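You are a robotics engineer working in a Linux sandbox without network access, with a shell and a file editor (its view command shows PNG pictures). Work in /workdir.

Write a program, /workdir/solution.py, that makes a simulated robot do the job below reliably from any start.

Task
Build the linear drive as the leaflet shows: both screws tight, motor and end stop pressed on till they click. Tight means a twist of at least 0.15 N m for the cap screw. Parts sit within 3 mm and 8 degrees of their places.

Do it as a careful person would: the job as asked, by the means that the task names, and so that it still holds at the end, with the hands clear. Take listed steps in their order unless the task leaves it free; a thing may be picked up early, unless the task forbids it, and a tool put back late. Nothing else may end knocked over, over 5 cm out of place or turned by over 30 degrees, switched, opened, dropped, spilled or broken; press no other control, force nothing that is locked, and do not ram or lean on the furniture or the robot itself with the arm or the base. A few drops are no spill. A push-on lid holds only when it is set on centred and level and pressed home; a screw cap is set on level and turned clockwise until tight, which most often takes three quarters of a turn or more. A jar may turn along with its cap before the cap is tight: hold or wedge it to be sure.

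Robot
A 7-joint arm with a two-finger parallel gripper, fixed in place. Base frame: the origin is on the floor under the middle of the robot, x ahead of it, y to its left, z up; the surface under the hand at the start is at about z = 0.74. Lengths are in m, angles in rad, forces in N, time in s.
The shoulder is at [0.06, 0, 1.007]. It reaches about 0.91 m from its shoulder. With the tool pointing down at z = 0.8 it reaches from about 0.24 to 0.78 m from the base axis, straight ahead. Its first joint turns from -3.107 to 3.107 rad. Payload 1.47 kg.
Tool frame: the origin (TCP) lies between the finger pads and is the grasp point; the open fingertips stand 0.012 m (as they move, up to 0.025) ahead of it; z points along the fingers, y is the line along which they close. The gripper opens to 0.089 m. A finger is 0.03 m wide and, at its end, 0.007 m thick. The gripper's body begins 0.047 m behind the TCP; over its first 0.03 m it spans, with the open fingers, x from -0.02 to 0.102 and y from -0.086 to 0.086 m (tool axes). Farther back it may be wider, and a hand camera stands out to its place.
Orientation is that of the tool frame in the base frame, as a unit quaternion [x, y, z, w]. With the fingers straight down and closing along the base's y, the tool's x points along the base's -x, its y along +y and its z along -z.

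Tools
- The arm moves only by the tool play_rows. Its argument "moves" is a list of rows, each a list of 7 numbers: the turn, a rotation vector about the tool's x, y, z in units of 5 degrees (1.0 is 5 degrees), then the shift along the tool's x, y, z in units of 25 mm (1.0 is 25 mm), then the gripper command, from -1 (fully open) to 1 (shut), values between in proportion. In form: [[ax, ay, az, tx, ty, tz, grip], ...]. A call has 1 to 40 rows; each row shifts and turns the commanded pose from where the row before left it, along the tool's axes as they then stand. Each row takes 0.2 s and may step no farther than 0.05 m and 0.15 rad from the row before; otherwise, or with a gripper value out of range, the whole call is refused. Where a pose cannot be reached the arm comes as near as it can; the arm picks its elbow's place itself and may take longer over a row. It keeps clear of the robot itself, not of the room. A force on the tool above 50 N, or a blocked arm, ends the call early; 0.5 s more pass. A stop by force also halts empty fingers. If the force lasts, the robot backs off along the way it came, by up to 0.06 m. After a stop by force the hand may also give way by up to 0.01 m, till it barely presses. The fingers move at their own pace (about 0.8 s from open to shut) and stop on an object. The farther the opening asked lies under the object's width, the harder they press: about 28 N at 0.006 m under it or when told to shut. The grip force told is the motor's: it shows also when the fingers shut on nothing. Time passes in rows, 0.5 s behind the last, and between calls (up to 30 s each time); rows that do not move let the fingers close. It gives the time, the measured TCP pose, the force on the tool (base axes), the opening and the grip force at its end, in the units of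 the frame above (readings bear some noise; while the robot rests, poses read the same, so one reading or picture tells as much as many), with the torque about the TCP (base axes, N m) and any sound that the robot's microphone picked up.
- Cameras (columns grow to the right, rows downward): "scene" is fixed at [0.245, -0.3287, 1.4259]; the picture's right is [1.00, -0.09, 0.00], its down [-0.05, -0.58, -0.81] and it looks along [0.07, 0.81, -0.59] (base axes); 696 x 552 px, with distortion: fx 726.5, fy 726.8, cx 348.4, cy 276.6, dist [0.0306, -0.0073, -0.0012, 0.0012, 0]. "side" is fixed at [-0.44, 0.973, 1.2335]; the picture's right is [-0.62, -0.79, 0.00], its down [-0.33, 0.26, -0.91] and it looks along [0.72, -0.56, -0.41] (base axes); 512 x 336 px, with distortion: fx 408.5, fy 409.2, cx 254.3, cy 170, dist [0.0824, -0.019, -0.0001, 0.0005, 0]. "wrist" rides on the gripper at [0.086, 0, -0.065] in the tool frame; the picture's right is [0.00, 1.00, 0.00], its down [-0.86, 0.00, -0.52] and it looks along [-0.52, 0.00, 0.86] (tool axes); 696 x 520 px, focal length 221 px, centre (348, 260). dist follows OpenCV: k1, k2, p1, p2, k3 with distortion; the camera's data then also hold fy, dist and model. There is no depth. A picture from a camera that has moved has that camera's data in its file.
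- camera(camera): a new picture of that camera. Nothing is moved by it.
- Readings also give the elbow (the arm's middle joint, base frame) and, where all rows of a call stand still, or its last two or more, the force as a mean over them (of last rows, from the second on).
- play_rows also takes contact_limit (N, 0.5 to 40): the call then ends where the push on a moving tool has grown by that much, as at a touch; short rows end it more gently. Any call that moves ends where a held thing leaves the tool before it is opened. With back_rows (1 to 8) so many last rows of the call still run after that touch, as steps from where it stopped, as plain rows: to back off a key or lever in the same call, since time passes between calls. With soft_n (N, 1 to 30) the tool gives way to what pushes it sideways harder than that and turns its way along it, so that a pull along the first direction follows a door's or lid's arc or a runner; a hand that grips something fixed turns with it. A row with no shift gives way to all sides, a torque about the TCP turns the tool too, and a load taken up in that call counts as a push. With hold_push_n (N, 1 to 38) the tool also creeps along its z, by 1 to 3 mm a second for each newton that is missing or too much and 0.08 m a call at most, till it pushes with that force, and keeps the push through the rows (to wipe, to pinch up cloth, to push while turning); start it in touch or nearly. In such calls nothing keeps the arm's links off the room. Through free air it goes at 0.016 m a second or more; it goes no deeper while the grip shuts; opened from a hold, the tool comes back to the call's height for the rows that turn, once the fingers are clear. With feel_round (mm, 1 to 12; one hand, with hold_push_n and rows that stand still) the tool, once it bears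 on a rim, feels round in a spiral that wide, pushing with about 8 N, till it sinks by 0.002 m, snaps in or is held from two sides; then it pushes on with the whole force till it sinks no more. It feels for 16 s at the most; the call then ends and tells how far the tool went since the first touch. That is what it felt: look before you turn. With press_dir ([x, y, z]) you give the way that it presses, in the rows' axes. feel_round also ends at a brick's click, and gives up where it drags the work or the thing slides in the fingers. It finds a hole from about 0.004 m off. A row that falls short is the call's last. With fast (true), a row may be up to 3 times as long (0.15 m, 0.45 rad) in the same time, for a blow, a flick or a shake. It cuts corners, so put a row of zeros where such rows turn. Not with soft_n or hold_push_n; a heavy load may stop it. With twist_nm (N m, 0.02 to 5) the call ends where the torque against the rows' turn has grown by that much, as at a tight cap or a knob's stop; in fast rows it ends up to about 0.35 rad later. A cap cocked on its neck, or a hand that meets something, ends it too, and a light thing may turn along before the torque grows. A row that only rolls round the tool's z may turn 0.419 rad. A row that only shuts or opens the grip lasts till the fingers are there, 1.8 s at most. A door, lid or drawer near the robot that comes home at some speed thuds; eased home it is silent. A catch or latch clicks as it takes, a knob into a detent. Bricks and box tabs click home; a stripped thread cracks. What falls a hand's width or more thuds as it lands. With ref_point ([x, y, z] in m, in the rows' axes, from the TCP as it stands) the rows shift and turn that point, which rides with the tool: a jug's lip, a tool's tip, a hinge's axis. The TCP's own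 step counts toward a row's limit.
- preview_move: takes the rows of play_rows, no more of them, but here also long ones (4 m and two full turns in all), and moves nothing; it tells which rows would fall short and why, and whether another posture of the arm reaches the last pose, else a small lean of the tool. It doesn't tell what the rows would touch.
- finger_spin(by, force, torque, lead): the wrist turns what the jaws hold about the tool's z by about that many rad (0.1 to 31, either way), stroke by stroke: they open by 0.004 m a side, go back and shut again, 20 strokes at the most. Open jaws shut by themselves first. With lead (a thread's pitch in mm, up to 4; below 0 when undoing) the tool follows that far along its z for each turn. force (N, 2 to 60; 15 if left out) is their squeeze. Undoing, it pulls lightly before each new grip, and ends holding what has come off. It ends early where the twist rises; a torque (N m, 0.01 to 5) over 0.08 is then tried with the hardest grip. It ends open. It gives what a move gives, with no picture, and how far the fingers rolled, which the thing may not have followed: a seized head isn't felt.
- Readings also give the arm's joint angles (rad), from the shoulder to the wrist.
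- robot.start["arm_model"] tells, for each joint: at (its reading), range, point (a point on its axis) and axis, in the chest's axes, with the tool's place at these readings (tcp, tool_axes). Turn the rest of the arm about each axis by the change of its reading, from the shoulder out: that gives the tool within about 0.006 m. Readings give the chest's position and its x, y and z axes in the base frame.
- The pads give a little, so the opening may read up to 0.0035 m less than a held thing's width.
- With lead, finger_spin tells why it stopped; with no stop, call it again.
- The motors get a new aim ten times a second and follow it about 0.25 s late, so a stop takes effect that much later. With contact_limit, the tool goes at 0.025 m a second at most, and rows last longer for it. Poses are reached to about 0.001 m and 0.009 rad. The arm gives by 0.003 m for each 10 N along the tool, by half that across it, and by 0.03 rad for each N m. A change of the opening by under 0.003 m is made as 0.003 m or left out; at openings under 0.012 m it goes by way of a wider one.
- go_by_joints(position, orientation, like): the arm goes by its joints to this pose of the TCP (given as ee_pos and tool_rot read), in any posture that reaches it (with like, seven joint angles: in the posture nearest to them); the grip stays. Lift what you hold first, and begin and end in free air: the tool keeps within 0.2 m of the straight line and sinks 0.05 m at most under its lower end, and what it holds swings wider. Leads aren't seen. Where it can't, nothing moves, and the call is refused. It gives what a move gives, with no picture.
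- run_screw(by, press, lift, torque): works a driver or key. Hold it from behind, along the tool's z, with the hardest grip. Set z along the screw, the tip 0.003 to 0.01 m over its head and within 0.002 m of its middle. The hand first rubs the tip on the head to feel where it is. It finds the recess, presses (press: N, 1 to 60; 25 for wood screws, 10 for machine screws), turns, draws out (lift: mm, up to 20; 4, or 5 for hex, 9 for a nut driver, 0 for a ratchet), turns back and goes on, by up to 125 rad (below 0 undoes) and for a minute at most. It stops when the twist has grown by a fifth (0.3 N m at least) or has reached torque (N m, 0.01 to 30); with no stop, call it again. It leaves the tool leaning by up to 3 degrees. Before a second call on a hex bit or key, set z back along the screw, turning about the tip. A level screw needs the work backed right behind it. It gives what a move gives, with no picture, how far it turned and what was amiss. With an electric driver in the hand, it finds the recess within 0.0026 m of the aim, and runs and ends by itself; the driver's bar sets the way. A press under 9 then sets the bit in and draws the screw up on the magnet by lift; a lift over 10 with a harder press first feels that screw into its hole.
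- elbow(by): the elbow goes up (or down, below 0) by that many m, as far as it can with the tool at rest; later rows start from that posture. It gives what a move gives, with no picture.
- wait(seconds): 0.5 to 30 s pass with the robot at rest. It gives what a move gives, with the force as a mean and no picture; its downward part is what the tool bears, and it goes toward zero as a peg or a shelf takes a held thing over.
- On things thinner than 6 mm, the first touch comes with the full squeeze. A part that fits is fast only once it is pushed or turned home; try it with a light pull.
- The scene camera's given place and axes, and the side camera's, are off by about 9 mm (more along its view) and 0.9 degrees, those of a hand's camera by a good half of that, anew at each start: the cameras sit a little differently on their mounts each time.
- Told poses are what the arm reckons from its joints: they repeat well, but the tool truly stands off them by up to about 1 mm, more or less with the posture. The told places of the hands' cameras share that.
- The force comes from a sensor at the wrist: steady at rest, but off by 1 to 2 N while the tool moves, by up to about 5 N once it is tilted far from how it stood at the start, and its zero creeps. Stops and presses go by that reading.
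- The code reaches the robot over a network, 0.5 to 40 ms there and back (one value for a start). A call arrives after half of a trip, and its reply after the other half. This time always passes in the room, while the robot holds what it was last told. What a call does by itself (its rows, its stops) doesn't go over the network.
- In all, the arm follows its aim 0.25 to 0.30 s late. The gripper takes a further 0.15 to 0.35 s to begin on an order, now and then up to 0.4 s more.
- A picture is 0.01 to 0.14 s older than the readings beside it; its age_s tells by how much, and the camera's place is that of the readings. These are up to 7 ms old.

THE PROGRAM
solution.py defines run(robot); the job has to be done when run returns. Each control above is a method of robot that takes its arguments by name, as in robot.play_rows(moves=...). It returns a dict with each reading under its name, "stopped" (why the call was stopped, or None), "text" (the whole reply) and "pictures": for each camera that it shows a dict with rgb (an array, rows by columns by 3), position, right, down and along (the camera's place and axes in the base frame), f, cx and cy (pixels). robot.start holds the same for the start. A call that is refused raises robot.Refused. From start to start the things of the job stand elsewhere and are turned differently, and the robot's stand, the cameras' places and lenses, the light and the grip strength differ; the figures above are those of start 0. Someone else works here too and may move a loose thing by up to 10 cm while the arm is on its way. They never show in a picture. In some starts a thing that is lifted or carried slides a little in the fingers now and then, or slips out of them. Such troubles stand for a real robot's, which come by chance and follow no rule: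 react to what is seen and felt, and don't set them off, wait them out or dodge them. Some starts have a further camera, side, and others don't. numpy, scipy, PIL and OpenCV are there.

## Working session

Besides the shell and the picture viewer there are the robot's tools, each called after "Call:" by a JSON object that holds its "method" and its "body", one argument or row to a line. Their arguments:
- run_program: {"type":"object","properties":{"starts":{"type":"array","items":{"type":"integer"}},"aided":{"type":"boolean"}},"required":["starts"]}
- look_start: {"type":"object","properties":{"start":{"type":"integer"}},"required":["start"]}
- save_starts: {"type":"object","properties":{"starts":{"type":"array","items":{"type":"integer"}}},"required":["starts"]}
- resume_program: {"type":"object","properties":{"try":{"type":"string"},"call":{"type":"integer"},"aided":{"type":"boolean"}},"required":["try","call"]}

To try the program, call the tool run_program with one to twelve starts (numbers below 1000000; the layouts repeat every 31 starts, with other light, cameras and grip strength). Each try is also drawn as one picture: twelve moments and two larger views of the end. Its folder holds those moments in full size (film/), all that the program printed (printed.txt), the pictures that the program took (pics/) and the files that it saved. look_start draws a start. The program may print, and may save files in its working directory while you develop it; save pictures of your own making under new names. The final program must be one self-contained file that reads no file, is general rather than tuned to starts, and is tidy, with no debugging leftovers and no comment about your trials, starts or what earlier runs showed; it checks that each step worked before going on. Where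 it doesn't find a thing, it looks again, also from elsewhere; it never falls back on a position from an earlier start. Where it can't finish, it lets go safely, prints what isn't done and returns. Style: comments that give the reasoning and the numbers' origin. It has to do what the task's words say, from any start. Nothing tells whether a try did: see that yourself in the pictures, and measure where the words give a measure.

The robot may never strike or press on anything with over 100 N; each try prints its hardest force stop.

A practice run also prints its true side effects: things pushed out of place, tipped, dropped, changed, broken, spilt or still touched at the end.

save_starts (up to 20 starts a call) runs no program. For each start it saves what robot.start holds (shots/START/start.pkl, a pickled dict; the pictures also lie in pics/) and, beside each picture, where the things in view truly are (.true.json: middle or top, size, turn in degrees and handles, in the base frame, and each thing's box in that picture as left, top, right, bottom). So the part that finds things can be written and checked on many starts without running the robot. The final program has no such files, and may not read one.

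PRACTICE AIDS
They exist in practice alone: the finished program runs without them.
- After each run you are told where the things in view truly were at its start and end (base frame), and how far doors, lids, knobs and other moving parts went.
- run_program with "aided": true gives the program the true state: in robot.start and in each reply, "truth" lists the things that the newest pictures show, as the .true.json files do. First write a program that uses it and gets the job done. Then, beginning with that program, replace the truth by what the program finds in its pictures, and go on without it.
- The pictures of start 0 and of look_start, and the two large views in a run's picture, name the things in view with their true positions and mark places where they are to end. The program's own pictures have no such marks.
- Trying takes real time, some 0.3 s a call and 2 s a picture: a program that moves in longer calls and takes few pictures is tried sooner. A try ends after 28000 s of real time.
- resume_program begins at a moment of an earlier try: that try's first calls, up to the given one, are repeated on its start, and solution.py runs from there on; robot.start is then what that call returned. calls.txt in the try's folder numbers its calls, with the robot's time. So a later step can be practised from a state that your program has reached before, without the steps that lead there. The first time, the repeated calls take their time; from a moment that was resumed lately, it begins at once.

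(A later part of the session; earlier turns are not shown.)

```bash
cd /workdir; cat src/c_shapes.py
```

```text
# ---------------------------------------------------------------- shapes, in mm, measured on the parts

class Solid:
    """A prism between two heights; flat is the signed distance to its outline. With no paint it is a hole."""

    def __init__(self, flat, low, high, paint, x=0, y=0, z=0, turn=(0, 0, 0)):
        self.flat, self.low, self.high, self.paint = flat, low, high, paint
        self.frame = pose((x, y, z), turn)
        rays, reach = heading(np.linspace(0, 2 * np.pi, 1441))[:, :2], np.zeros(1441)
        for step in 256 * 0.5 ** np.arange(17):
            reach += step * (flat(*(rays.T * (reach + step))) < 0)
        self.outline = rays * reach[:, None]
        self.arc = np.r_[0, np.cumsum(norm(np.diff(self.outline, axis=0), axis=1))]

    def distance(self, points):
        x, y, z = ((points - self.frame[:3, 3]) @ self.frame[:3, :3]).T
        side, end = self.flat(x, y), np.maximum(self.low - z, z - self.high)
        return np.hypot(np.maximum(side, 0), np.maximum(end, 0)) + np.minimum(np.maximum(side, end), 0)

    def hull(self):
        corners = self.outline[np.argmax(self.outline @ heading(np.arange(16) * np.pi / 8)[:, :2].T, 0)]
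        return apply(self.frame, np.c_[np.tile(corners, (2, 1)), np.repeat([self.low, self.high], 16)])

    def ring(self, height, gap):
        """Points round the outline at one height, about gap apart, and the outline's direction there."""
        count = max(int(self.arc[-1] / gap), 12)
        along = (np.arange(count) + 0.5) / count * self.arc[-1]
        ahead, behind = (apply(self.frame, np.c_[np.interp(s, self.arc, self.outline[:, 0]),
                                                 np.interp(s, self.arc, self.outline[:, 1]), np.full(count, height)])
                         for s in (along + 0.05, along - 0.05))
        return (ahead + behind) / 2, unit(ahead - behind)


def rod(radius, *rest, **place):
    return Solid(lambda x, y: np.hypot(x, y) - radius, *rest, **place)


def slab(half_x, half_y, *rest, corner=0.0, **place):
    def flat(x, y):
        x, y = abs(x) - half_x + corner, abs(y) - half_y + corner
        return np.hypot(np.maximum(x, 0), np.maximum(y, 0)) + np.minimum(np.maximum(x, y), 0) - corner
    return Solid(flat, *rest, **place)


def half_rod(radius, *rest):
    return Solid(lambda x, y: np.maximum(np.hypot(x + 7, y) - radius, -x - 7), *rest, x=7)


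def hexagon(half_width, *rest):
    return Solid(lambda x, y: np.hypot(x, y) * np.cos(wrap(np.arctan2(y, x), np.pi / 3)) - half_width, *rest)


def toothed(teeth, *rest):
    """A gear of module 2.5 with a tooth on its x axis: the tips stand a module above the pitch circle."""
    def flat(x, y):
        off = abs(wrap(np.arctan2(y, x) * teeth)) / np.pi
        return np.hypot(x, y) - 1.25 * teeth - np.clip((0.4 - off) * 10, -3.1, 2.3)
    return Solid(flat, *rest)


class Shape:
    """Solids added and cut in their order. It looks the same when turned by period about its z (0: by any angle)."""

    def __init__(self, *solids, period=0.0):
        self.solids, self.period = solids, period
        self.hulls, self.paints = zip(*[(solid.hull() * MM, solid.paint) for solid in solids if solid.paint])
        self.low, self.high = np.vstack(self.hulls).min(0), np.vstack(self.hulls).max(0)
        self.middle, (_, self.width, self.size) = (self.low + self.high) / 2, np.sort(self.high - self.low)
        self.flip = pose(2 * self.middle[2] * UP, (np.pi, 0, 0))
        self.gap = np.sqrt(self.size / MM) / 3                  # some hundred edge points, whatever the size

    def distance(self, points):
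        total = np.full(len(points), np.inf)
        for solid in self.solids:
            here = solid.distance(points / MM) * MM
            total = np.minimum(total, here) if solid.paint else np.maximum(total, -here)
        return total

    def paint(self, points):
        """The paint at each point; none outside."""
        names = np.full(len(points), "", object)
        for solid in self.solids:
            names[solid.distance(points / MM) < 0] = solid.paint or ""
        return names

    def rims(self):
        """Points on the edges and the edges' directions: of four spots round such a point, one lies in the part,
        or two of different paint."""
        found = []
        for solid in self.solids:
            for height in (solid.low, solid.high):
                points, along = solid.ring(height, self.gap)
                axis = solid.frame[:3, 2]
                spots = np.sort([self.paint((points + i * axis + j * np.cross(along, axis)) * MM)
                                 for i in (-0.2, 0.2) for j in (-0.2, 0.2)], 0)
                keep = (spots[1] == "") & (spots[2] != spots[3])
                found.append((points[keep] * MM, along[keep]))
        return tuple(map(np.vstack, zip(*found)))

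    def edges(self, eye):
        """The rims, and the lines where a wall turns away from an eye at this place."""
        found = [self.rims]
        for solid in self.solids:
            if solid.paint and solid.high - solid.low > 3 * self.gap:
                foot, along = solid.ring(solid.low, 0.3)
                axis = solid.frame[:3, 2]
                facing = (np.cross(along, axis) * (eye / MM - foot)).sum(1) > 0
                rise = np.arange(self.gap, solid.high - solid.low - self.gap / 2, self.gap)
                points = (foot[facing != np.roll(facing, 1), None] + rise[:, None] * axis).reshape(-1, 3) * MM
                points = points[abs(self.distance(points)) < 0.05 * MM]
                found.append((points, np.tile(axis, (len(points), 1))))
        return tuple(map(np.vstack, zip(*found)))

    @functools.cache
    def skin(self, gap, out=0.0):
        """Points about gap apart on the surface, or that far out from it."""
        spans = [np.arange(a - out - gap / 3, b + out + gap, gap) for a, b in zip(self.low, self.high)]
        points = np.stack(np.meshgrid(*spans), -1).reshape(-1, 3)
        points = points[abs(self.distance(points) - out) < 0.6 * gap]
        for _ in range(3):
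            here = self.distance(points)
            slope = np.stack([self.distance(points + 1e-5 * axis) - here for axis in np.eye(3)], 1)
            points = points - unit(slope) * (here - out)[:, None]
        return points[abs(self.distance(points) - out) < 0.1 * MM]


def bearing(radius, height, seal_out, seal_in, bore, seal):
    return Shape(rod(radius, 0, height, "steel"), rod(seal_out, 0, height, seal), rod(seal_in, 0, height, "steel"),
                 rod(bore, 0, height, None))


ALONG_X, ALONG_Y = (0, np.pi / 2, 0), (np.pi / 2, 0, 0)
SPINDLE_AXIS, PINION_AXIS = -20.0, 32.5             # on the housing's x; the gears' pitch radii add up to 52.5
SCREW_HOLES, DOWELS = [(57.3, 36.9), (-57.3, -36.9)], [(-57.3, 36.9), (57.3, -36.9)]
NEST = slab(97.5, 61.5, 0, 5, "dark"), slab(77.6, 58, 5, 17.5, "dark"), slab(69, 49, 5, 17.5, None)
HOUSING = (slab(68, 48, 5, 46.5, "light", corner=8), rod(41.1, 16, 46.5, None, SPINDLE_AXIS),
           rod(28.05, 16, 46.5, None, 32.7), *[rod(4.1, 25, 46.5, None, *at) for at in SCREW_HOLES],
           rod(18, 11, 16, None, SPINDLE_AXIS), rod(9, 16, 22, "light", PINION_AXIS),
           rod(4, 22, 32, "steel", PINION_AXIS), *[rod(3, 46.5, 54.8, "steel", *at) for at in DOWELS])
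SHAPES = {
    "nest": Shape(*NEST, period=np.pi),
    "housing": Shape(*HOUSING, period=2 * np.pi),
    "housing in its nest": Shape(*NEST, *HOUSING, period=2 * np.pi),
    "leaflet": Shape(slab(210, 1, 0, 306, "print", turn=(-np.pi / 6, 0, 0)), period=2 * np.pi),
    "robot": Shape(rod(85, 0, 350, "light")),
    "spindle stand": Shape(slab(62.8, 27.8, 0, 5, "dark", 35), rod(17, 5, 47, "dark"), rod(16.5, 5, 23, "dark", 70),
                           rod(11, 5, 47, None), rod(5, 5, 23, None, 70), period=2 * np.pi),
    "key stand": Shape(slab(55.8, 46.8, 0, 4, "blue", 0, -24.8), slab(17.4, 17.4, 4, 43.7, "blue", corner=4),
                       slab(53, 18, 4, 20, "blue", 0, -51, corner=4), rod(5, 4, 43.7, None),
                       *[rod(4.5, 4, 20, None, x, -51) for x in (-17.5, 17.5)], period=2 * np.pi),
    "black bearing": bearing(17.5, 11, 14.65, 10.4, 7.5, "dark"),
    "orange bearing": bearing(21, 12, 18, 13.2, 10, "orange"),
    "gear": Shape(toothed(28, 0, 12, "light"), rod(16.9, 12, 23, "light"), period=np.pi / 14),
    "gear hub": Shape(rod(16.9, 0, 23, "light"), hexagon(8.8, 0, 23, None), period=np.pi / 3),
    "pinion": Shape(toothed(14, 0, 12, "brass"), rod(9.8, 12, 24, "brass"), rod(4.1, 0, 24, None), period=np.pi / 7),
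    "spindle": Shape(rod(8, 0, 166.5, "steel"), rod(10, 33, 61, "steel"), rod(6, 166.5, 178.7, "steel"),
                     rod(4.7, 178.7, 180, "steel")),
    "cover": Shape(slab(68, 48, 0, 5, "blue", corner=8), rod(25.7, 5, 15.3, "blue", SPINDLE_AXIS),
                   rod(22.3, 5, 11.4, "blue", PINION_AXIS), rod(21.3, 9, 15.3, None, SPINDLE_AXIS),
                   rod(13, 0, 9, None, SPINDLE_AXIS), rod(19.2, 5, 11.4, None, PINION_AXIS),
                   rod(4.8, 0, 5, None, PINION_AXIS), *[rod(4.2, 0, 5, None, *at) for at in SCREW_HOLES],
                   *[rod(3.1, 0, 5, None, *at) for at in DOWELS], period=2 * np.pi),
    "screw": Shape(rod(4, 0, 13, "dark"), rod(6.5, 13, 21, "dark"), rod(3.3, 17, 21, None)),
    "key": Shape(slab(9.2, 9, -36.3, 36.3, "orange", z=98, turn=ALONG_X, corner=5), rod(3.4, 0, 90, "dark"),
                 period=np.pi),
    "ring": Shape(rod(23, 0, 10, "red"), rod(10.5, 0, 10, None)),
    "half nut": Shape(half_rod(14.9, 0, 24, "brass"), half_rod(13.3, 24, 26, "brass"), rod(8.8, 0, 26, None),
                      period=2 * np.pi),
    "carriage": Shape(rod(20, 0, 33.3, "green"), rod(15.4, 0, 26, None), rod(8.8, 26, 33.3, None),
                      *[rod(4, *span, "steel", z=17, turn=ALONG_Y) for span in ((-27.5, -20), (20, 27.5))],
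                      period=np.pi),
    "motor": Shape(rod(18.6, 15.5, 71, "dark"), rod(16.6, 71, 73, "dark"), rod(4, 0, 15.5, "steel"),
                   rod(6, 73, 76, "steel")),
    "end stop": Shape(rod(13, 0, 18, "yellow"), rod(4.8, 0, 13, None)),
}


@functools.cache
def hand_shape(opening):
    """The hand in the tool's frame at an opening in whole mm: body, camera, and each finger with its links."""
    half, tip = opening / 2, fingertip(opening * MM) / MM
    link = np.array([half + 12, tip - 42]), np.array([np.interp(opening, [0, 40, 89], [43, 58, 74]), -60])
    solids = [slab(24.5, 51, -90, -47, "light", 3.5, corner=12), slab(37.5, 51, -160, -85, "light", corner=30),
              slab(12, 16, -125, -88, "dark", -45),
              slab(12, 13, -24, 0, "dark", 85.5, 0, -77.7, turn=(0, -0.55, 0)),
              slab(8, 10, -56, 0, "dark", 80, 0, -95, turn=(0, 0.94, 0))]
    for side in (-1, 1):
        (y, z), (dy, dz) = link[0], link[1] - link[0]
        solids += [slab(15.5, 3.5, tip - 9, tip, "dark", 0, side * (half + 3.5)),
                   slab(15.5, 6.5, tip - 42, tip - 9, "dark", 0, side * (half + 6.5)),
                   slab(9, 11, -4, np.hypot(dy, dz) + 8, "dark", 0, side * y, z,
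                        turn=(-side * np.arctan2(dy, dz), 0, 0))]
    return Shape(*solids)


class Thing:
    def __init__(self, name, where, shape=None):
        self.name, self.pose, self.shape = name, where, shape or SHAPES[name]
        self.fixed = False                          # a fixture, or a part that is built in
        self.checked = False                        # it has been looked at from near by since it was last touched

    @property
    def middle(self):
        return apply(self.pose, self.shape.middle)

    @property
    def bottom(self):
        return apply(self.pose, np.vstack(self.shape.hulls))[:, 2].min()

    @property
    def upright(self):
        return self.pose[2, 2] > 0.999


def distance(things, points, limit):
    """From each point to the nearest of the things, up to a limit; below 0 inside one."""
    total = np.full(len(points), limit)
    for thing in things:
        local = apply(inv(thing.pose), points)
        near = ((local > thing.shape.low - limit) & (local < thing.shape.high + limit)).all(1)
        if near.any():
            total[near] = np.minimum(total[near], thing.shape.distance(local[near]))
    return total
```

```bash
cd /workdir; cat src/d_vision.py
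```

```text
# ---------------------------------------------------------------- pictures

# Colours as logarithms against the green bench, which takes out the light's colour and the exposure:
# red over green, blue over green, brightness.
COLOURS = {"bench": (0, 0, 0), "shade": (0.02, 0.01, -0.3), "light": (0.17, 0.11, 0.2), "grey": (0.17, 0.13, -0.3),
           "dark": (0.17, 0.13, -0.85), "dark in green light": (0.02, 0.03, -0.85), "blue": (-0.45, 0.63, -0.55),
           "pale blue": (-0.15, 0.45, -0.45), "green": (-0.5, -0.22, -0.3), "red": (0.96, 0.07, -0.67),
           "orange": (0.7, -0.22, -0.2), "yellow": (0.36, -0.85, 0.12), "brass": (0.42, -0.48, -0.3),
           "dull brass": (0.17, -0.22, -0.55)}
HIDDEN, EXPLAINED = len(COLOURS), len(COLOURS) + 1              # labels of pixels that tell nothing
# How well each colour suits a paint, from 0 to 1: metal glints and mirrors the bench, and paint is darker in shade.
LOOKS = {"steel": {"light": 1, "grey": 1, "dark": 1, "dark in green light": 1, "shade": 0.25},
         "light": {"light": 1, "grey": 1}, "dark": {"dark": 1, "dark in green light": 1, "grey": 0.4, "shade": 0.25},
         "brass": {"brass": 1, "yellow": 1, "dull brass": 1, "light": 0.5, "grey": 0.4},
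         "yellow": {"yellow": 1, "brass": 0.9, "dull brass": 0.6}, "orange": {"orange": 1, "red": 0.8},
         "red": {"red": 1, "orange": 0.6}, "blue": {"blue": 1, "pale blue": 1}, "green": {"green": 1},
         "print": dict.fromkeys(list(COLOURS)[2:], 1)}


def looks(paint):
    return np.array([LOOKS[paint].get(colour, 0) for colour in COLOURS] + [0, 0])


def camera_pose(picture):
    return pose(picture["position"], turn_of(np.c_[picture["right"], picture["down"], picture["along"]]))


class Shot:
    """A picture with the pose of its camera (x right, y down, z along), which is carrier times mount."""

    def __init__(self, picture, carrier, mount, hand=()):
        self.carrier, self.mount, self.hand = carrier, mount, list(hand)
        self.focal, self.centre = picture["f"], np.array([picture["cx"], picture["cy"]])
        self.image = cv2.GaussianBlur(picture["rgb"].astype(np.float32), (0, 0), 0.6)
        self.bounds = np.array(self.image.shape[1::-1]) - 1

    @property
    def camera(self):
        return self.carrier @ self.mount

    def project(self, points, camera=None):
        local = apply(inv(self.camera if camera is None else camera), points)
        return local[..., :2] / np.maximum(local[..., 2:], 5 * MM) * self.focal + self.centre

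    def mask(self, things, margin, paint=None):
        """The pixels that these things cover, or their parts of one paint, and so many pixels round them."""
        covered = np.zeros(self.image.shape[:2], np.uint8)
        solids = [(apply(thing.pose, hull), its) for thing in things
                  for hull, its in zip(thing.shape.hulls, thing.shape.paints)]
        for points, its in sorted(solids, key=lambda solid: round(solid[0][:, 2].max(), 3)):    # high ones hide low
            points = points[apply(inv(self.camera), points)[:, 2] > 8 * MM]
            if len(points):
                corners = cv2.convexHull(np.int32(self.project(points).round()))
                cv2.fillConvexPoly(covered, corners, int(paint in (None, its)))
        return cv2.dilate(covered, np.ones((2 * margin + 1,) * 2)) > 0

    def labels(self):
        """For each pixel the number of the nearest of the COLOURS; HIDDEN on the hand and the picture's border."""
        red, green, blue = np.log(self.image + 8).transpose(2, 0, 1)
        colour = np.stack([red - green, blue - green, green], -1)
        greenness = -colour[..., 0] - colour[..., 1]
        bench = colour[(greenness > 0.2) & (greenness < 0.6)]
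        colour = (colour - np.median(bench if len(bench) else colour.reshape(-1, 3), 0)) * [1, 1, 0.25]
        known = np.array(list(COLOURS.values())) * [1, 1, 0.25]
        labels = np.argmax(colour @ known.T - (known ** 2).sum(1) / 2, -1).astype(np.uint8)
        labels[self.mask(self.hand, 4)] = labels[[0, -1]] = labels[:, [0, -1]] = HIDDEN
        return labels

    def unexplained(self, shape, things):
        """The labels, but EXPLAINED where a colour of this shape may just as well come from a known thing."""
        labels, own = self.labels.copy(), np.max([looks(paint) for paint in shape.paints], 0)
        for paint in {paint for thing in things for paint in thing.shape.paints}:
            shared = (own > 0.3) & (looks(paint) > 0.3)
            if shared.any():
                labels[self.mask(things, 8 if paint == "print" else 1, paint) & shared[self.labels]] = EXPLAINED
        return labels

    def look_up(self, points, image=None):
        """The labels where these points lie in the picture, or the values of another image there."""
        x, y = np.moveaxis(np.int32(np.clip(self.project(points) + 0.5, 0, self.bounds)), -1, 0)
        return (self.labels if image is None else image)[y, x]

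    def sees(self, points, things):
        """Which of the points lie in the picture with nothing before them."""
        pixels = self.project(points)
        seen = ((pixels > 6) & (pixels < self.bounds - 6)).all(1)
        steps = 0.003 * 1.12 ** np.arange(50)                    # shares of the way to the camera, fine at first
        sight = points[seen, None] + steps[:, None] * (self.camera[:3, 3] - points[seen, None])
        sight = sight.reshape(-1, 3)
        hidden = (distance(things, sight, MM) < -0.02 * MM) | (distance(self.hand, sight, 2 * MM) < MM)
        seen[seen] = ~hidden.reshape(-1, len(steps)).any(1)
        return seen

    def slopes(self, pixels, normals, offsets):
        """How sharply the colour changes across each edge point, at these offsets along its normal."""
        spots = pixels[:, None] + offsets[:, None] * normals[:, None]
        change = 0
        for along in (-0.8, 0.0, 0.8):
            for across in (-0.6, 0.6):
                where = np.float32(spots + (across * normals + along * normals[:, ::-1] * [1, -1])[:, None])
                change = change + np.sign(across) * cv2.remap(self.image, where, None, cv2.INTER_CUBIC)
        return norm(change, axis=2) / 3


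class Edges:
    """The edge points of a thing that one shot shows, and where in the picture they are found."""

    def __init__(self, shot, thing, others):
        self.shot = shot
        points, along = thing.shape.edges(apply(inv(thing.pose), shot.camera[:3, 3]))
        seen = shot.sees(apply(thing.pose, points), [thing, *others])
        self.points, self.along = points[seen], along[seen]
        self.normals = self.lay(thing.pose)[1]

    def lay(self, where):
        pixels = self.shot.project(apply(where, self.points))
        along = self.shot.project(apply(where, self.points + 0.1 * MM * self.along)) - pixels
        return pixels, unit(along)[:, ::-1] * [1, -1]

    def measure(self, where, reach):
        """Look for the sharpest change within reach pixels across each point; near ones are preferred."""
        pixels, self.normals = self.lay(where)
        offsets = np.arange(-reach, reach + 0.01, 0.25)
        slopes = self.shot.slopes(pixels, self.normals, offsets)
        tops = (slopes[:, 1:-1] >= slopes[:, :-2]) & (slopes[:, 1:-1] >= slopes[:, 2:])
        best = np.argmax(tops * slopes[:, 1:-1] * np.exp(-(offsets[1:-1] / reach) ** 2), 1)
        rows = np.arange(len(best))
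        before, top, after = (slopes[rows, best + k] for k in range(3))
        self.offsets = offsets[best + 1] + 0.125 * (before - after) / np.minimum(before - 2 * top + after, -1e-3)
        self.weights = tops[rows, best] * np.clip((top - 5) / 15, 0, 1)      # grain alone gives slopes up to 5
        self.found = pixels + np.clip(self.offsets, -reach, reach)[:, None] * self.normals

    def misses(self, where, mount=None):
        camera = None if mount is None else self.shot.carrier @ mount
        return ((self.shot.project(apply(where, self.points), camera) - self.found) * self.normals).sum(1) * self.weights

    def scores(self, places):
        """For a stack of poses, how much edge of the right direction lies under the points."""
        pixels = np.float32(self.shot.project(apply(places, self.points)))
        normals = np.float32(self.normals)
        ahead, behind = (cv2.remap(self.shot.image, pixels + k * normals, None, cv2.INTER_LINEAR) for k in (1, -1))
        return np.tanh(norm(ahead - behind, axis=2) / 40).sum(1)


class Likeness(Edges):
    """The edges of a held thing just where the hand's camera showed them, so that errors of the shape cancel."""

    def __init__(self, shot, thing, others):
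        super().__init__(shot, thing, others)
        if len(self.points):
            self.measure(thing.pose, 2.5)
            back, clear = inv(thing.pose) @ shot.camera, self.weights > 0.1
            depth = apply(inv(back), self.points)[:, 2:]
            self.points = apply(back, np.c_[(self.found - shot.centre) / shot.focal * depth, depth])[clear]
            self.normals = self.normals[clear]

    def follow(self, hold, shot):
        """The thing's pose in the hand now, if it has clearly slid or swung from hold by up to 1 cm; else hold.

        One picture hardly shows a move along the line of sight, so only what weight can do is allowed for.
        """
        if len(self.points) < 10:
            return hold
        self.shot, across = shot, shot.carrier[:3, 1]
        up = unit(UP - across * across[2])
        pivot = pose(apply(shot.carrier, (0, 0, 0.015)), turn_of(np.c_[up, np.cross(across, up), across]))
        lever = max(norm(apply(hold, self.points), axis=1).max(), 0.04)
        by = grid(np.arange(-40, 21) * MM / 4, [0], [0], [0], [0], np.arange(-20, 21) * MM / 2 / lever)
        poses = pivot @ pose(by[:, :3], by[:, 3:]) @ inv(pivot) @ shot.carrier @ hold
        far = abs(by[:, 0]) + abs(by[:, 5]) * lever
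        scores = self.scores(poses) / len(self.points) - 6 * far - 4 * abs(by[:, 5]) * lever
        return inv(shot.carrier) @ poses[scores.argmax()] if scores.max() > scores[far < 0.6 * MM].max() + 0.05 else hold


def grid(*spans):
    return np.stack(np.meshgrid(*spans, indexing="ij"), -1).reshape(-1, len(spans))


def fit(thing, shots, others=(), slide=0.0, turn=0.0, free=(1, 1, 0, 0, 0, 1), pivot=None):
    """Move a thing till its edges lie on the pictures' edges. Tells the share of them that do, and their number.

    free names the shifts and turns to adjust, in the frame pivot (else the base's axes at the thing's middle).
    First the thing is tried on a grid: up to slide along that frame's x and y, and up to turn about its z.
    """
    pivot = pose(thing.middle) if pivot is None else pivot
    free = np.array(free, bool)

    def moved(by):
        return pivot @ pose(by[..., :3], by[..., 3:]) @ inv(pivot) @ start

    def edges():
        return [e for e in (Edges(shot, thing, others) for shot in shots) if len(e.points) > 5]

    start = thing.pose
    seen = edges()
    if seen and slide:
        pixel = min(norm(e.shot.camera[:3, 3] - thing.middle) / e.shot.focal for e in seen)
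        shifts = np.linspace(-slide, slide, 2 * int(np.ceil(slide / pixel / 1.2)) + 1)
        tries = []
        for angle in np.linspace(-turn, turn, 2 * int(np.ceil(turn * thing.shape.size / pixel / 3)) + 1):
            places = moved(grid(shifts, shifts, [0], [0], [0], [angle]))
            score = sum(e.scores(places) for e in seen)
            tries.append((score.max(), places[score.argmax()]))
        thing.pose = start = max(tries, key=lambda pair: pair[0])[1]
        seen = edges()
    if not seen:
        return 0.0, 0

    def misses(values):
        by[free] = values * np.repeat([MM, 2 * MM / thing.shape.size], 3)[free]
        where = moved(by)
        return np.concatenate([e.misses(where) for e in seen] + [values / 10])

    by, values = np.zeros(6), np.zeros(free.sum())
    for reach in (2.5, 2, 1.5, 1.5):
        for e in seen:
            e.measure(thing.pose, reach)
        values = least_squares(misses, values, loss="cauchy", f_scale=reach / 4, max_nfev=8).x
        misses(values)
        thing.pose = moved(by)
    on_edge = np.concatenate([e.weights * (abs(e.offsets) < 0.8) for e in seen])
    return on_edge.mean(), len(on_edge)


def calibrate(housing, shots, others, slide):
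    """Find the camera's true mount: the one with which all shots show the housing in the same place."""
    seen = []
    for shot in shots:
        alone = Thing("housing", housing.pose)
        share, count = fit(alone, [shot], others, slide, slide * 3, free=(1, 1, 1, 0, 0, 1))
        if share > 0.45 and count > 120:
            seen.append(Edges(shot, alone, others))
            seen[-1].measure(alone.pose, 1.5)
    if len(seen) < 4:
        raise Trouble("too few pictures show the housing")
    start, mount = housing.pose, shots[0].mount

    def moved(x):
        return start @ pose([*x[:2] * MM, 0], UP * x[2] * MM), mount @ pose(x[3:6] * MM, x[6:] * MM)

    def misses(x):
        where, mounted = moved(x)
        return np.concatenate([e.misses(where, mounted) for e in seen] + [x / 10])

    values = np.zeros(9)
    for scale in (3, 0.5, 0.4, 0.4):
        values = least_squares(misses, values, loss="cauchy", f_scale=scale).x
        housing.pose, found = moved(values)
        for shot in shots:
            shot.mount = found
        for e in seen:
            e.measure(housing.pose, 1.5)
    return found


# ---------------------------------------------------------------- finding things

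SURE = 1.15                         # a score that chance matches don't reach
REVERSIBLE = ("black bearing", "orange bearing", "ring")


@functools.cache
def swatches(shape, sight):
    """Spots on a shape and beside it as seen from a direction, and what each label there says for or against it."""
    gap = np.clip(shape.width / 8, 1.5 * MM, 8 * MM)
    ray = np.linspace(-1, 1, 41)[:, None] * shape.size * unit(np.array(sight))

    def some(points, offsets, clear):
        points = points[np.random.default_rng(0).permutation(len(points))[:200]]
        room = shape.distance((points[:, None] + offsets).reshape(-1, 3)).reshape(len(points), -1).min(1)
        return points[room > clear][:40]

    on, beside = some(shape.skin(gap, -0.5 * MM), ray[22:], -MM), some(shape.skin(gap, 1.5 * gap), ray, gap)
    paints = np.array([looks(paint) for paint in shape.paint(on)])
    votes = np.vstack([(paints - 0.5) / len(on), np.tile(0.5 - (paints > 0.5).any(0), (len(beside), 1)) / len(beside)])
    votes[:, HIDDEN:] = 0
    votes[len(on):, EXPLAINED] = 0.4 / len(beside)
    return np.vstack([on, beside]), votes


def period_of(thing):
    return thing.shape.period if abs(thing.pose[2, 2]) > 0.999 else 2 * np.pi


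def stances(name, tilts=(0,)):
    """The ways a thing is turned when it is tipped by one of these angles."""
    found = []
    for tilt in tilts:
        thing = Thing(name, pose(turn=(tilt * DEG, 0, 0)))
        step = min(20 * DEG, 1.5 * thing.shape.width / thing.shape.size)
        found += [upright((0, 0, 0), yaw) @ thing.pose for yaw in np.arange(0, period_of(thing) + 1e-6, step)]
    return found


def tumbles(name):
    """All the ways a thing may be turned after a fall: its z points everywhere, and it is spun about that."""
    shape = SHAPES[name]
    step = 22.5 * DEG if shape.size < 0.1 else np.clip(shape.width / shape.size, 9 * DEG, 15 * DEG)
    spins = upright((0, 0, 0), np.arange(0, shape.period, 30 * DEG) if shape.period > 1 else [0])
    return [tool_pose((0, 0, 0), yaw, np.pi - tilt) @ spin for tilt in np.arange(0, np.pi + 0.01, step)
            for yaw in np.linspace(0, 2 * np.pi, int(2 * np.pi * np.sin(tilt) / step) + 1, endpoint=False)
            for spin in spins]


def overlaps(thing, others):
    points = apply(thing.pose, thing.shape.skin(thing.shape.width / 5, -0.5 * MM))
    return (distance(others, points, MM) < -MM).mean() > 0.15 or any(
        other.name == thing.name and norm(other.middle - thing.middle) < 0.01 for other in others)


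def settle(thing, shots, others, slide=4 * MM, spin=False):
    """Fit a roughly placed thing to the three nearest shots that show it. With spin, every yaw is tried."""
    shape, period = thing.shape, period_of(thing)
    shots = [s for s in shots if (s.look_up(apply(thing.pose, shape.hulls[0])) != HIDDEN).mean() > 0.4]
    shots = sorted(shots, key=lambda shot: norm(shot.camera[:3, 3] - thing.middle))[:3]
    tries = []
    for yaw in np.arange(0, period, np.pi if shape.size > 0.1 else np.pi / 6) if spin and period else (0,):
        trial = Thing(thing.name, upright(thing.middle, yaw) @ pose(-thing.middle) @ thing.pose)
        share, count = fit(trial, shots, others, slide, min(period / 2, 15 * DEG), free=(1, 1, 0, 0, 0, period > 0))
        tries.append((share * count / (count + 10), trial.pose))
    share, thing.pose = max(tries, key=lambda pair: pair[0])
    return share


def bench_top(shots, centre):
    """The corners of the bench top: the hull of the widest patch of its plane that most shots show in its colour."""
    span = np.arange(-0.8, 0.8, 0.008)
    places = grid(span, span, [0]) + [*centre[:2], TABLE]
    labels = np.array([shot.look_up(places) for shot in shots])
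    green = np.uint8((labels == 0).sum(0) > 0.6 * (labels != HIDDEN).sum(0)).reshape(len(span), -1)
    patches = cv2.connectedComponents(cv2.morphologyEx(green, cv2.MORPH_OPEN, np.ones((3, 3))))[1].ravel()
    return ConvexHull(places[patches == np.argmax(np.bincount(patches)[1:]) + 1, :2])


def inside(top, places):
    """How far places lie within the bench top's edge."""
    return -(places[..., :2] @ top.equations[:, :2].T + top.equations[:, 2]).max(-1)


class Search:
    """Looks for a thing within radius of a centre, in some shots, among the known things and on the bench top."""

    def __init__(self, name, shots, others, centre, radius, top=None):
        self.name, self.shape, self.shots, self.others = name, SHAPES[name], shots, others
        self.centre, self.radius, self.top = np.array(centre), radius, top
        self.labels = [shot.unexplained(self.shape, others) for shot in shots]
        self.relief = np.full((900, 900), TABLE)                # what a thing may rest on, in cells of 2.5 mm
        for other in others:
            if other.shape.high[2] < 0.09:
                points = apply(other.pose, other.shape.skin(2 * MM, -0.3 * MM))
                np.maximum.at(self.relief, self.cells(points), points[:, 2] + 0.3 * MM)

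    def cells(self, points):
        return tuple(np.moveaxis(np.int32(np.clip((points - self.centre)[..., :2] / (2.5 * MM) + 450, 0, 899)), -1, 0))

    def rested(self, turn, places):
        """The thing turned like this with its middle over each place, let down till it touches."""
        turn = turn @ pose(-self.shape.middle)
        points = apply(turn, self.shape.skin(self.shape.width / 4, -MM))
        height = (self.relief[self.cells(places[:, None] + points)] - points[:, 2]).max(1) + MM
        height = np.maximum(height, TABLE - apply(turn, np.vstack(self.shape.hulls))[:, 2].min())
        return shifted(turn, np.c_[places[:, :2], height])

    def colours(self, poses, weights=None):
        """How well the colours fit at a stack of like poses, up to 1: its paint on it, none of its paints round it."""
        total, weight = 0, 0.1
        for i, (shot, labels) in enumerate(zip(self.shots, self.labels)):
            away = shot.camera[:3, 3] - apply(poses, self.shape.middle[None])[:, 0]
            sight = (unit(away.mean(0)) if self.radius < 0.1 else UP) @ poses[0, :3, :3]
            points, votes = swatches(self.shape, tuple(np.round(sight * 2.5) + 0.0))
            labels = shot.look_up(apply(poses, points), labels)
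            share = (labels != HIDDEN).mean(1) ** 4 * 0.3 / norm(away, axis=1) * (1 if weights is None else weights[i])
            total, weight = total + votes[np.arange(len(points)), labels].sum(1) * share, weight + share
        return total / weight

    def places(self):
        """Places worth trying, and for each how much every shot's word counts: little if something stands before it.

        They are where the shots show much of the thing's paint that nothing else accounts for, but not only that.
        """
        shape, step = self.shape, np.clip(self.shape.width / 7, 2.5 * MM, 0.012)
        span = np.arange(-self.radius, self.radius, step)
        places = grid(span, span, [0])
        places = places[norm(places, axis=1) < self.radius] + self.centre
        places = places[inside(self.top, places) > 0] if self.top else places
        places[:, 2] = self.relief[self.cells(places)] + min(shape.width / 2, shape.middle[2])
        if len(places) > 400:
            own, votes, voters = np.max([looks(paint) for paint in shape.paints], 0) > 0.5, 0, 0.1
            for shot, labels in zip(self.shots, self.labels):
                size = int(0.8 * shape.width * shot.focal / (shot.camera[2, 3] - TABLE)) + 1
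                near, wide = (shot.look_up(places, cv2.blur(np.float32(own[labels]), (k, k))) for k in (size, 4 * size))
                seen = shot.look_up(places) != HIDDEN
                votes, voters = votes + seen * near * (1.2 - wide), voters + seen
            best = np.argsort(-votes / (voters + 0.5))[:1500]
            places = places[best[votes[best] > 0.3 * np.median(votes[best[:30]])]]
        return places, np.array([0.15 + 0.85 * shot.sees(places, self.others) for shot in self.shots])

    def guesses(self, turns, count, apart):
        """The likeliest poses by colour alone, the best first; their axes lie that far apart somewhere."""
        places, weights = self.places()
        found, chosen = [], []
        for turn in turns if len(places) else ():
            poses = self.rested(turn, places)
            scores = self.colours(poses, weights)
            found += [(scores[i], poses[i]) for i in np.argsort(-scores)[:3000 // len(turns) + 1]]
        ends = np.array([[0, 0, self.shape.low[2]], [0, 0, self.shape.high[2]]])
        for score, where in sorted(found, key=lambda pair: -pair[0])[:2000]:
            if len(chosen) == count or score < max(0.1, 0.55 * chosen[0][0] if chosen else 0):
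                break
            gaps = [norm(apply(where, ends) - apply(other.pose, ends[::way]), axis=1).max()
                    for _, other in chosen for way in (1, -1)]
            if min(gaps, default=1) > apart and not overlaps(Thing(self.name, where), self.others):
                chosen.append((score, Thing(self.name, where)))
        return chosen

    def roughly(self, turns=None):
        """Matches with the thing upright or in one of these stances, the best first; colours and edges score 1 each."""
        found, size = [], self.shape.size
        for colour, thing in self.guesses(turns or stances(self.name), 6, np.clip(size, 0.02, 0.05)):
            share = settle(thing, self.shots, self.others, max(4 * MM, size / 12), size > 0.1 and thing.upright)
            if not overlaps(thing, self.others):
                found.append((colour + share, thing))
        return sorted(found, key=lambda pair: -pair[0])

    def polish(self, thing):
        """Shake a guess, keep the shakes that fit colours and edges best, and so on; then lay it on the edges."""
        shape, dice, start = self.shape, np.random.default_rng(0), thing.pose @ pose(self.shape.middle)
        shift = np.clip(shape.width / 12, 1.5 * MM, 4 * MM) + (shape.high - shape.low - shape.width).clip(0) / 12
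        mean, spread = np.zeros(6), np.diag(np.r_[shift, np.full(3, 7 * DEG)] ** 2)
        for _ in range(14 if shape.size > 0.1 else 6):
            edges = [e for e in (Edges(shot, thing, self.others) for shot in self.shots) if len(e.points) > 5]
            shakes = np.vstack([mean, dice.multivariate_normal(mean, spread, 300)])
            poses = start @ pose(shakes[:, :3], shakes[:, 3:]) @ pose(-shape.middle)
            scores = self.colours(poses) + sum(e.scores(poses) / len(e.points) for e in edges) / len(self.shots)
            sunk = np.maximum(TABLE - MM - apply(poses, np.vstack(shape.hulls))[..., 2].min(1), 0)
            best = shakes[np.argsort(30 * sunk - scores)[:20]]
            mean, spread = best.mean(0), 0.25 * spread + 0.75 * (best - mean).T @ (best - mean) / 20
            thing.pose = start @ pose(mean[:3], mean[3:]) @ pose(-shape.middle)
        return fit(thing, self.shots, self.others, free=(1,) * 6)

    def judge(self, thing, share, count):
        """A fit's rank and its score. Of two like fits, the one that accounts for more edges ranks higher."""
        score = share + self.colours(thing.pose[None])[0]
        possible = thing.bottom > TABLE - 4 * MM and not overlaps(thing, self.others)
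        return (score + 0.3 * np.log1p(share * count)) * possible, score * possible, thing

    def closely(self, hint):
        """The best match in near shots and its score, however the thing is turned; hint is a pose that it may have."""
        shape, found = self.shape, []
        for where in [hint] + [t.pose for _, t in self.guesses(tumbles(self.name), 8, shape.width / 4)]:
            for thing in Thing(self.name, where), Thing(self.name, where @ shape.flip):
                found.append(self.judge(thing, *self.polish(thing)))
        rank, score, thing = max(found, key=lambda match: match[0])
        if self.name in REVERSIBLE and thing.pose[2, 2] < 0 or self.name == "spindle" and self.wrong_end(thing):
            thing.pose = thing.pose @ shape.flip
        if abs(thing.pose[2, 2]) > 0.96:                        # nearly level is level, unless it lies on something
            level = pose(thing.middle, np.cross(thing.pose[:3, 2], UP) * np.sign(thing.pose[2, 2]))
            level = Thing(self.name, level @ pose(-thing.middle) @ thing.pose)
            level = self.judge(level, *fit(level, self.shots, self.others, free=(1, 1, 1, 0, 0, shape.period > 0)))
            even = np.ptp(self.relief[self.cells(apply(thing.pose, shape.hulls[0]))]) < MM
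            if level[0] > rank - (0.3 if even or abs(thing.pose[2, 2]) > 0.997 else 0.04):
                _, score, thing = level
        ground = self.rested(pose(turn=turn_of(thing.pose)), thing.middle[None])[0]
        if abs(ground[2, 3] - thing.pose[2, 3]) < 2.5 * MM:
            thing.pose = ground
        return score, thing

    def wrong_end(self, spindle):
        """The spindle's ends have much the same outline, but only the upper one shows the thread's stripes."""
        axis = apply(spindle.pose, np.outer(np.r_[15:58, 122:165] * MM, UP))
        stripes = sum(abs(np.diff(shot.look_up(axis, shot.image)[:, 1].reshape(2, -1))).clip(0, 30).sum(1)
                      for shot in self.shots if (shot.look_up(axis) != HIDDEN).all())
        return np.any(stripes) and stripes[0] > 1.3 * stripes[1]
```

```bash
cd /workdir; cat build.py dev.py skip.py x2.py; ls; ls runs | tail -20
```

```text
import sys,glob
src=''.join(open(f).read() for f in sorted(glob.glob('/workdir/src/*.py')))
open('/workdir/sol.py','w').write(src)
extra=''.join(open('/workdir/'+f).read() for f in sys.argv[1:])
open('/workdir/solution.py','w').write(src+('\n\n'+extra if extra else ''))
# ---- dev wrapper (appended by build.py)
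import os as _os, pickle as _pk, time as _tm, builtins as _bi
_LOG = open('log.txt', 'w') if 'runs' in _os.getcwd() else None
np.set_printoptions(precision=4, suppress=True, linewidth=200)
def log(*a):
    _bi.print(*a, file=_LOG, flush=True)
class Rec:
    def __init__(s, r):
        s.r = r; s.start = r.start; s.Refused = r.Refused; s.n = 0; s.last = r.start; s.f = open('rec.pkl', 'wb'); s.tag = ''; s.truth = {}
        _pk.dump(dict(n=0, name='start', kw={}, out={k: v for k, v in r.start.items() if k != 'pictures'}), s.f)
    def __getattr__(s, name):
        def call(**kw):
            t = _tm.time(); out = getattr(s.r, name)(**kw); s.n += 1
            o = {k: v for k, v in out.items() if k != 'pictures'}
            o['pictures'] = {c: {k: v for k, v in p.items() if k != 'rgb'} for c, p in (out.get('pictures') or {}).items()}
            if name == 'camera': s.seen = out.get('truth')
            else: s.last = o; o.pop('truth', None)
            _pk.dump(dict(n=s.n, name=name, kw=kw, out=o, real=_tm.time() - t, tag=s.tag, last=s.last), s.f); s.f.flush()
            return out
        return call
SKIP_TIGHTEN=True
# ---- dev logging
import traceback as _tb
_N={'small black ball bearing':'black bearing','white gear wheel':'gear','brass pinion':'pinion','short threaded spindle':'spindle','blue housing cover':'cover','large orange ball bearing':'orange bearing','red buffer ring':'ring','bronze half nut':'half nut','green nut carriage':'carriage','cap screw':'screw','yellow end stop':'end stop','black motor':'motor','gear housing':'housing','tee handled hex key':'key'}
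def _err(job,name,where,t=None):
    seen=getattr(job.robot,'seen',None) or []
    c=[t for t in seen if _N.get(t['name'])==name]
    if not c: return '(unseen)'
    sh=SHAPES[name];m=apply(where,{'housing':(0,0,.0299)}.get(name,sh.middle))
    t=min(c,key=lambda t:norm(t['centre']-m));d=(m-t['centre'])*1e3
    dy=np.degrees(wrap(yaw_of(where)-np.radians(t['yaw']),sh.period)) if sh.period else 0
    return '(%.1f %.1f %.1f|%.0f tilt %.0f/%s)'%(*d,dy,np.degrees(tilt_of(where)),t.get('tilt'))
def _T(job): return '%d %.0fs'%(job.robot.n,job.robot.last['time_s'])
def _wrap(cls,name,after=None,before=None):
    f=getattr(cls,name)
    def g(s,*a,**k):
        if before: before(s,*a,**k)
        try: r=f(s,*a,**k)
        except (Trouble,Stuck) as e:
            if not getattr(e,'logged',0): log('   !!',_T(s) if hasattr(s,'robot') else '',name,repr(e));e.logged=1
            raise
        if after: after(s,r,*a,**k)
        return r
    setattr(cls,name,g)
_fit0=fit;_lastfit=[0,0]
def fit(*a,**k):
    r=_fit0(*a,**k);_lastfit[:]=r;return r
_settle0=settle;_lastsettle=[0]
def settle(*a,**k):
    _lastsettle[0]=_settle0(*a,**k);return _lastsettle[0]
_wrap(Search,'roughly',lambda s,r,*a:s.radius<.5 or not r or r[0][0]<SURE and 1 and log('   rough',s.name,[(round(float(a),2),t.middle.round(3).tolist()) for a,t in r[:3]]))
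_wrap(Search,'closely',lambda s,r,*a:log('   closely',s.name,'%.2f'%r[0],r[1].middle))
def _b_install(s,name,*a,**k): s.robot.tag=name;log(_T(s),'INSTALL',name)
_wrap(Work,'install',before=_b_install)
def _lean(w): return np.degrees(np.arcsin(w[2,0]))
def _b_pick(s,t,way):
    w=t.pose@way.tool;log(' ',_T(s),'pick',t.name,t.middle,'w %.0f lean %.0f cost %.1f'%(way.width*1e3,_lean(w),way.cost))
_wrap(Bench,'pick',lambda s,r,t,*a,**k:log('   picked w %.4f F %.0f err'%(s.arm.width,s.arm.reply['finger_force']),_err(s,t.name,t.pose),'share %.2f'%_lastsettle[0]),_b_pick)
def _b_ch(s): s._h=s.hold
def _a_ch(s,r):
    d=s.hold@inv(s._h);log('   ',_T(s),'hold err',_err(s,s.held.name,s.arm.pose@s.hold),'' if np.allclose(d,np.eye(4)) else 'SLID %s %.1f'%((s.hold-s._h)[:3,3]*1e3,turn_of(d)[1]/DEG))
_wrap(Bench,'check_hold',_a_ch,_b_ch)
_wrap(Work,'insert',lambda s,r,seat,p:log('   ',_T(s),'inserted h %.1f'%(1e3*((s.arm.pose@s.hold)[2,3]-seat.goals[p,2,3])),'lean %.0f'%_lean(s.arm.pose),'guide',_err(s,s.guide.name,s.guide.pose)))
def _b_la(s,t): log('  ',_T(s),'LOOK AGAIN',t.name,t.middle,'lastfit %.2f %d'%tuple(_lastfit),_err(s,t.name,t.pose))
_wrap(Work,'look_again',lambda s,r,t:log('  ',_T(s),'found',t.name,t.middle,_err(s,t.name,t.pose)),_b_la)
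_wrap(Work,'inspect',lambda s,r,t,seat,*a:log('    inspect',r,'%.2f'%_lastfit[0],'seat',_err(s,t.name,seat.goals[np.argmin(abs(yaw_of(inv(seat.goals)@t.pose)))])))
_wrap(Job,'measure_gear',lambda s,r,g,*a:log('    gear',_err(s,'gear',g.pose)))
_wrap(Job,'measure_spindle',lambda s,r:log('    spindle',_err(s,'spindle',s.the('spindle').pose)))
_wrap(Work,'shift',before=lambda s,t,*a:log('  SHIFT',t.name))
_wrap(Work,'clear_way',before=lambda s,t,*a:log('  CLEAR WAY',t.name))
_wrap(Work,'put_aside',before=lambda s:log('  PUT ASIDE',s.held.name))
_wrap(Job,'press_on',lambda s,r,*a:log('    click',s.arm.heard.split()))
_wrap(Job,'squeeze',lambda s,r,*a:log('    squeeze',r[0]))
_wrap(Job,'tighten',lambda s,r,t:log('   ',_T(s),'tight',_err(s,'screw',t.pose)))
_wrap(Bench,'travel');_wrap(Work,'place');_wrap(Work,'persist')
_note0=Arm.note
def _note(s,reply):
    if 'turned' in reply: log('      screw:',reply['stopped'],'turned %.1f z %.4f w %.4f'%(reply['turned'] or 0,reply['ee_pos'][2],reply['gripper_width']))
    return _note0(s,reply)
Arm.note=_note
def _a_survey(s,r):
    log(_T(s),'surveyed; mount',(inv(s.told_mount)@s.mount)[:3,3]*1e3,turn_of(inv(s.told_mount)@s.mount)/DEG)
    s.robot.seen=list(s.robot.all.values())
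    log('   ',*[t.name[:4]+_err(s,t.name,t.pose).split('|')[0] for t in s.things if t.name in _N.values()])
_wrap(Job,'survey',_a_survey)
_shoot0=Bench.shoot
def _shoot(s,picture=None):
    n=len(s.strayed);r=_shoot0(s,picture)
    for t in getattr(s.robot,'seen',None) or []: s.robot.all[(t['name'],tuple(t['centre']))]=t
    for t in s.strayed[n:]: log('    STRAYED',t.name,_err(s,t.name,t.pose))
    return r
Bench.shoot=_shoot
if globals().get('SKIP_TIGHTEN'): Job.tighten=lambda s,screw:None
_run0=run
def run(robot):
    r=Rec(robot);r.all={};r.seen=None
    try: _run0(r)
    except Exception: log(_tb.format_exc());print(_tb.format_exc()[-300:])
    import resource
    log('END',r.n,r.last['time_s'],'cpu %.0f'%_tm.process_time(),'MB',resource.getrusage(0).ru_maxrss//1024)
__pycache__
a.txt
b.txt
build.py
cal0.npy
cal3.npy
cal6.npy
dev.py
dev0.py
g1.py
g2.py
g3.py
g4.py
geo.pkl
geo.py
gf.py
lm.py
mont.py
pics
rec.py
runs
shots
skip.py
sol.py
solution.py
src
src_v1
st.py
start0
t1.py
t10.py
t11.py
t12.py
t13.py
t2.py
t3.py
t4.py
t5.py
t6.py
t7.py
t8.py
t9.py
v
vz.py
x1.py
x2.py
x3.py
x4.py
022_start0
022_start1
022_start2
022_start4
023_start10
023_start12
023_start15
023_start16
023_start17
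023_start18
023_start19
023_start3
023_start5
023_start9
024_start31
024_start33
024_start40
024_start48
024_start52
024_start57
```

```bash
cd /workdir; python build.py dev.py skip.py x2.py
```

```text
(no output)
```

Call:
{"method": "run_program", "body": {
  "starts": [0,3],
  "aided": true
}}

```text
start 0: the program ran to its end; ended at 824 s after 596 calls; force stops 0; side effects: none; picture: runs/025_start0/film.png
truly, at the start (base frame, m): small black ball bearing middle [0.001, 0.637, 0.745], turned -68.0 degrees; white gear wheel middle [0.156, 0.513, 0.751], turned -1.0 degrees; brass pinion middle [0.182, 0.39, 0.752], turned -76.0 degrees; short threaded spindle middle [0.495, 0.41, 0.835], turned -45.0 degrees; blue housing cover middle [0.13, 0.697, 0.748], turned -103.0 degrees; large orange ball bearing middle [0.077, 0.569, 0.746], turned -134.0 degrees; red buffer ring middle [0.274, 0.251, 0.745], turned 35.0 degrees; bronze half nut middle [0.097, 0.397, 0.753], turned 125.0 degrees; bronze half nut middle [0.269, 0.409, 0.753], turned -129.0 degrees; green nut carriage middle [0.576, 0.434, 0.757], turned -151.0 degrees; cap screw middle [0.384, 0.613, 0.75], turned 138.0 degrees; cap screw middle [0.509, 0.488, 0.75], turned -147.0 degrees; yellow end stop middle [0.641, 0.4, 0.749], turned -142.0 degrees; black motor middle [0.448, 0.499, 0.778], turned 179.0 degrees; gear housing middle [0.339, 0.481, 0.77], turned -45.0 degrees; tee handled hex key middle [0.495, 0.276, 0.798], turned -45.0 degrees
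truly, at the end (base frame, m): small black ball bearing middle [0.326, 0.495, 0.756], turned -128.0 degrees; white gear wheel middle [0.326, 0.495, 0.773], turned -31.0 degrees; brass pinion middle [0.363, 0.458, 0.774], turned -62.0 degrees; short threaded spindle middle [0.325, 0.496, 0.841], turned -31.0 degrees; blue housing cover middle [0.34, 0.482, 0.795], turned -45.0 degrees; large orange ball bearing middle [0.325, 0.496, 0.802], turned 168.0 degrees; red buffer ring middle [0.325, 0.496, 0.813], turned 21.0 degrees; bronze half nut middle [0.331, 0.502, 0.831], turned 43.0 degrees; bronze half nut middle [0.32, 0.491, 0.831], turned -134.0 degrees; green nut carriage middle [0.325, 0.497, 0.835], turned -48.0 degrees; cap screw middle [0.273, 0.496, 0.797], turned 129.0 degrees; cap screw middle [0.406, 0.466, 0.797], turned -146.0 degrees; yellow end stop middle [0.325, 0.497, 0.929], turned -82.0 degrees; black motor middle [0.363, 0.458, 0.815], turned -166.0 degrees; gear housing middle [0.339, 0.481, 0.77], turned -45.0 degrees; tee handled hex key middle [0.495, 0.277, 0.798], turned -45.0 degrees
The linear drive is built.

start 3: the program ran to its end; ended at 53 s after 46 calls; force stops 0; side effects: none; picture: runs/025_start3/film.png
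truly, at the start (base frame, m): small black ball bearing middle [0.425, 0.203, 0.745], turned -124.0 degrees; white gear wheel middle [0.121, 0.593, 0.751], turned 140.0 degrees; brass pinion middle [0.239, 0.476, 0.752], turned 145.0 degrees; short threaded spindle middle [0.566, 0.339, 0.835], turned -45.0 degrees; blue housing cover middle [0.331, 0.612, 0.748], turned 142.0 degrees; large orange ball bearing middle [0.171, 0.434, 0.746], turned 8.0 degrees; red buffer ring middle [0.126, 0.377, 0.745], turned 35.0 degrees; bronze half nut middle [0.318, 0.287, 0.753], turned -129.0 degrees; bronze half nut middle [0.289, 0.387, 0.753], turned 108.0 degrees; green nut carriage middle [0.242, 0.335, 0.757], turned -127.0 degrees; cap screw middle [0.329, 0.164, 0.75], turned 169.0 degrees; cap screw middle [0.452, 0.051, 0.75], turned -74.0 degrees; yellow end stop middle [0.416, 0.291, 0.749], turned 150.0 degrees; black motor middle [0.449, 0.131, 0.778], turned -40.0 degrees; tee handled hex key middle [0.566, 0.205, 0.798], turned -45.0 degrees; gear housing middle [0.41, 0.41, 0.77], turned -45.0 degrees
truly, at the end (base frame, m): small black ball bearing middle [0.425, 0.203, 0.745], turned -124.0 degrees; white gear wheel middle [0.121, 0.593, 0.751], turned 140.0 degrees; brass pinion middle [0.239, 0.476, 0.752], turned 145.0 degrees; short threaded spindle middle [0.566, 0.339, 0.835], turned -45.0 degrees; blue housing cover middle [0.331, 0.612, 0.748], turned 142.0 degrees; large orange ball bearing middle [0.171, 0.434, 0.746], turned 8.0 degrees; red buffer ring middle [0.126, 0.377, 0.745], turned 35.0 degrees; bronze half nut middle [0.318, 0.287, 0.753], turned -129.0 degrees; bronze half nut middle [0.289, 0.387, 0.753], turned 108.0 degrees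; green nut carriage middle [0.242, 0.335, 0.757], turned -127.0 degrees; cap screw middle [0.329, 0.164, 0.75], turned 169.0 degrees; cap screw middle [0.452, 0.051, 0.75], turned -74.0 degrees; yellow end stop middle [0.416, 0.291, 0.749], turned 150.0 degrees; black motor middle [0.449, 0.131, 0.778], turned -40.0 degrees; tee handled hex key middle [0.566, 0.205, 0.798], turned -45.0 degrees; leaflet middle [0.56, 0.653, 0.873], turned -46.0 degrees
Stopped: too few pictures show the housing. Not done: finding the parts, the black bearing, the gears, the spindle, the cover, the screws, the orange bearing, the ring, the half nuts, the carriage, the motor, the end stop.
```

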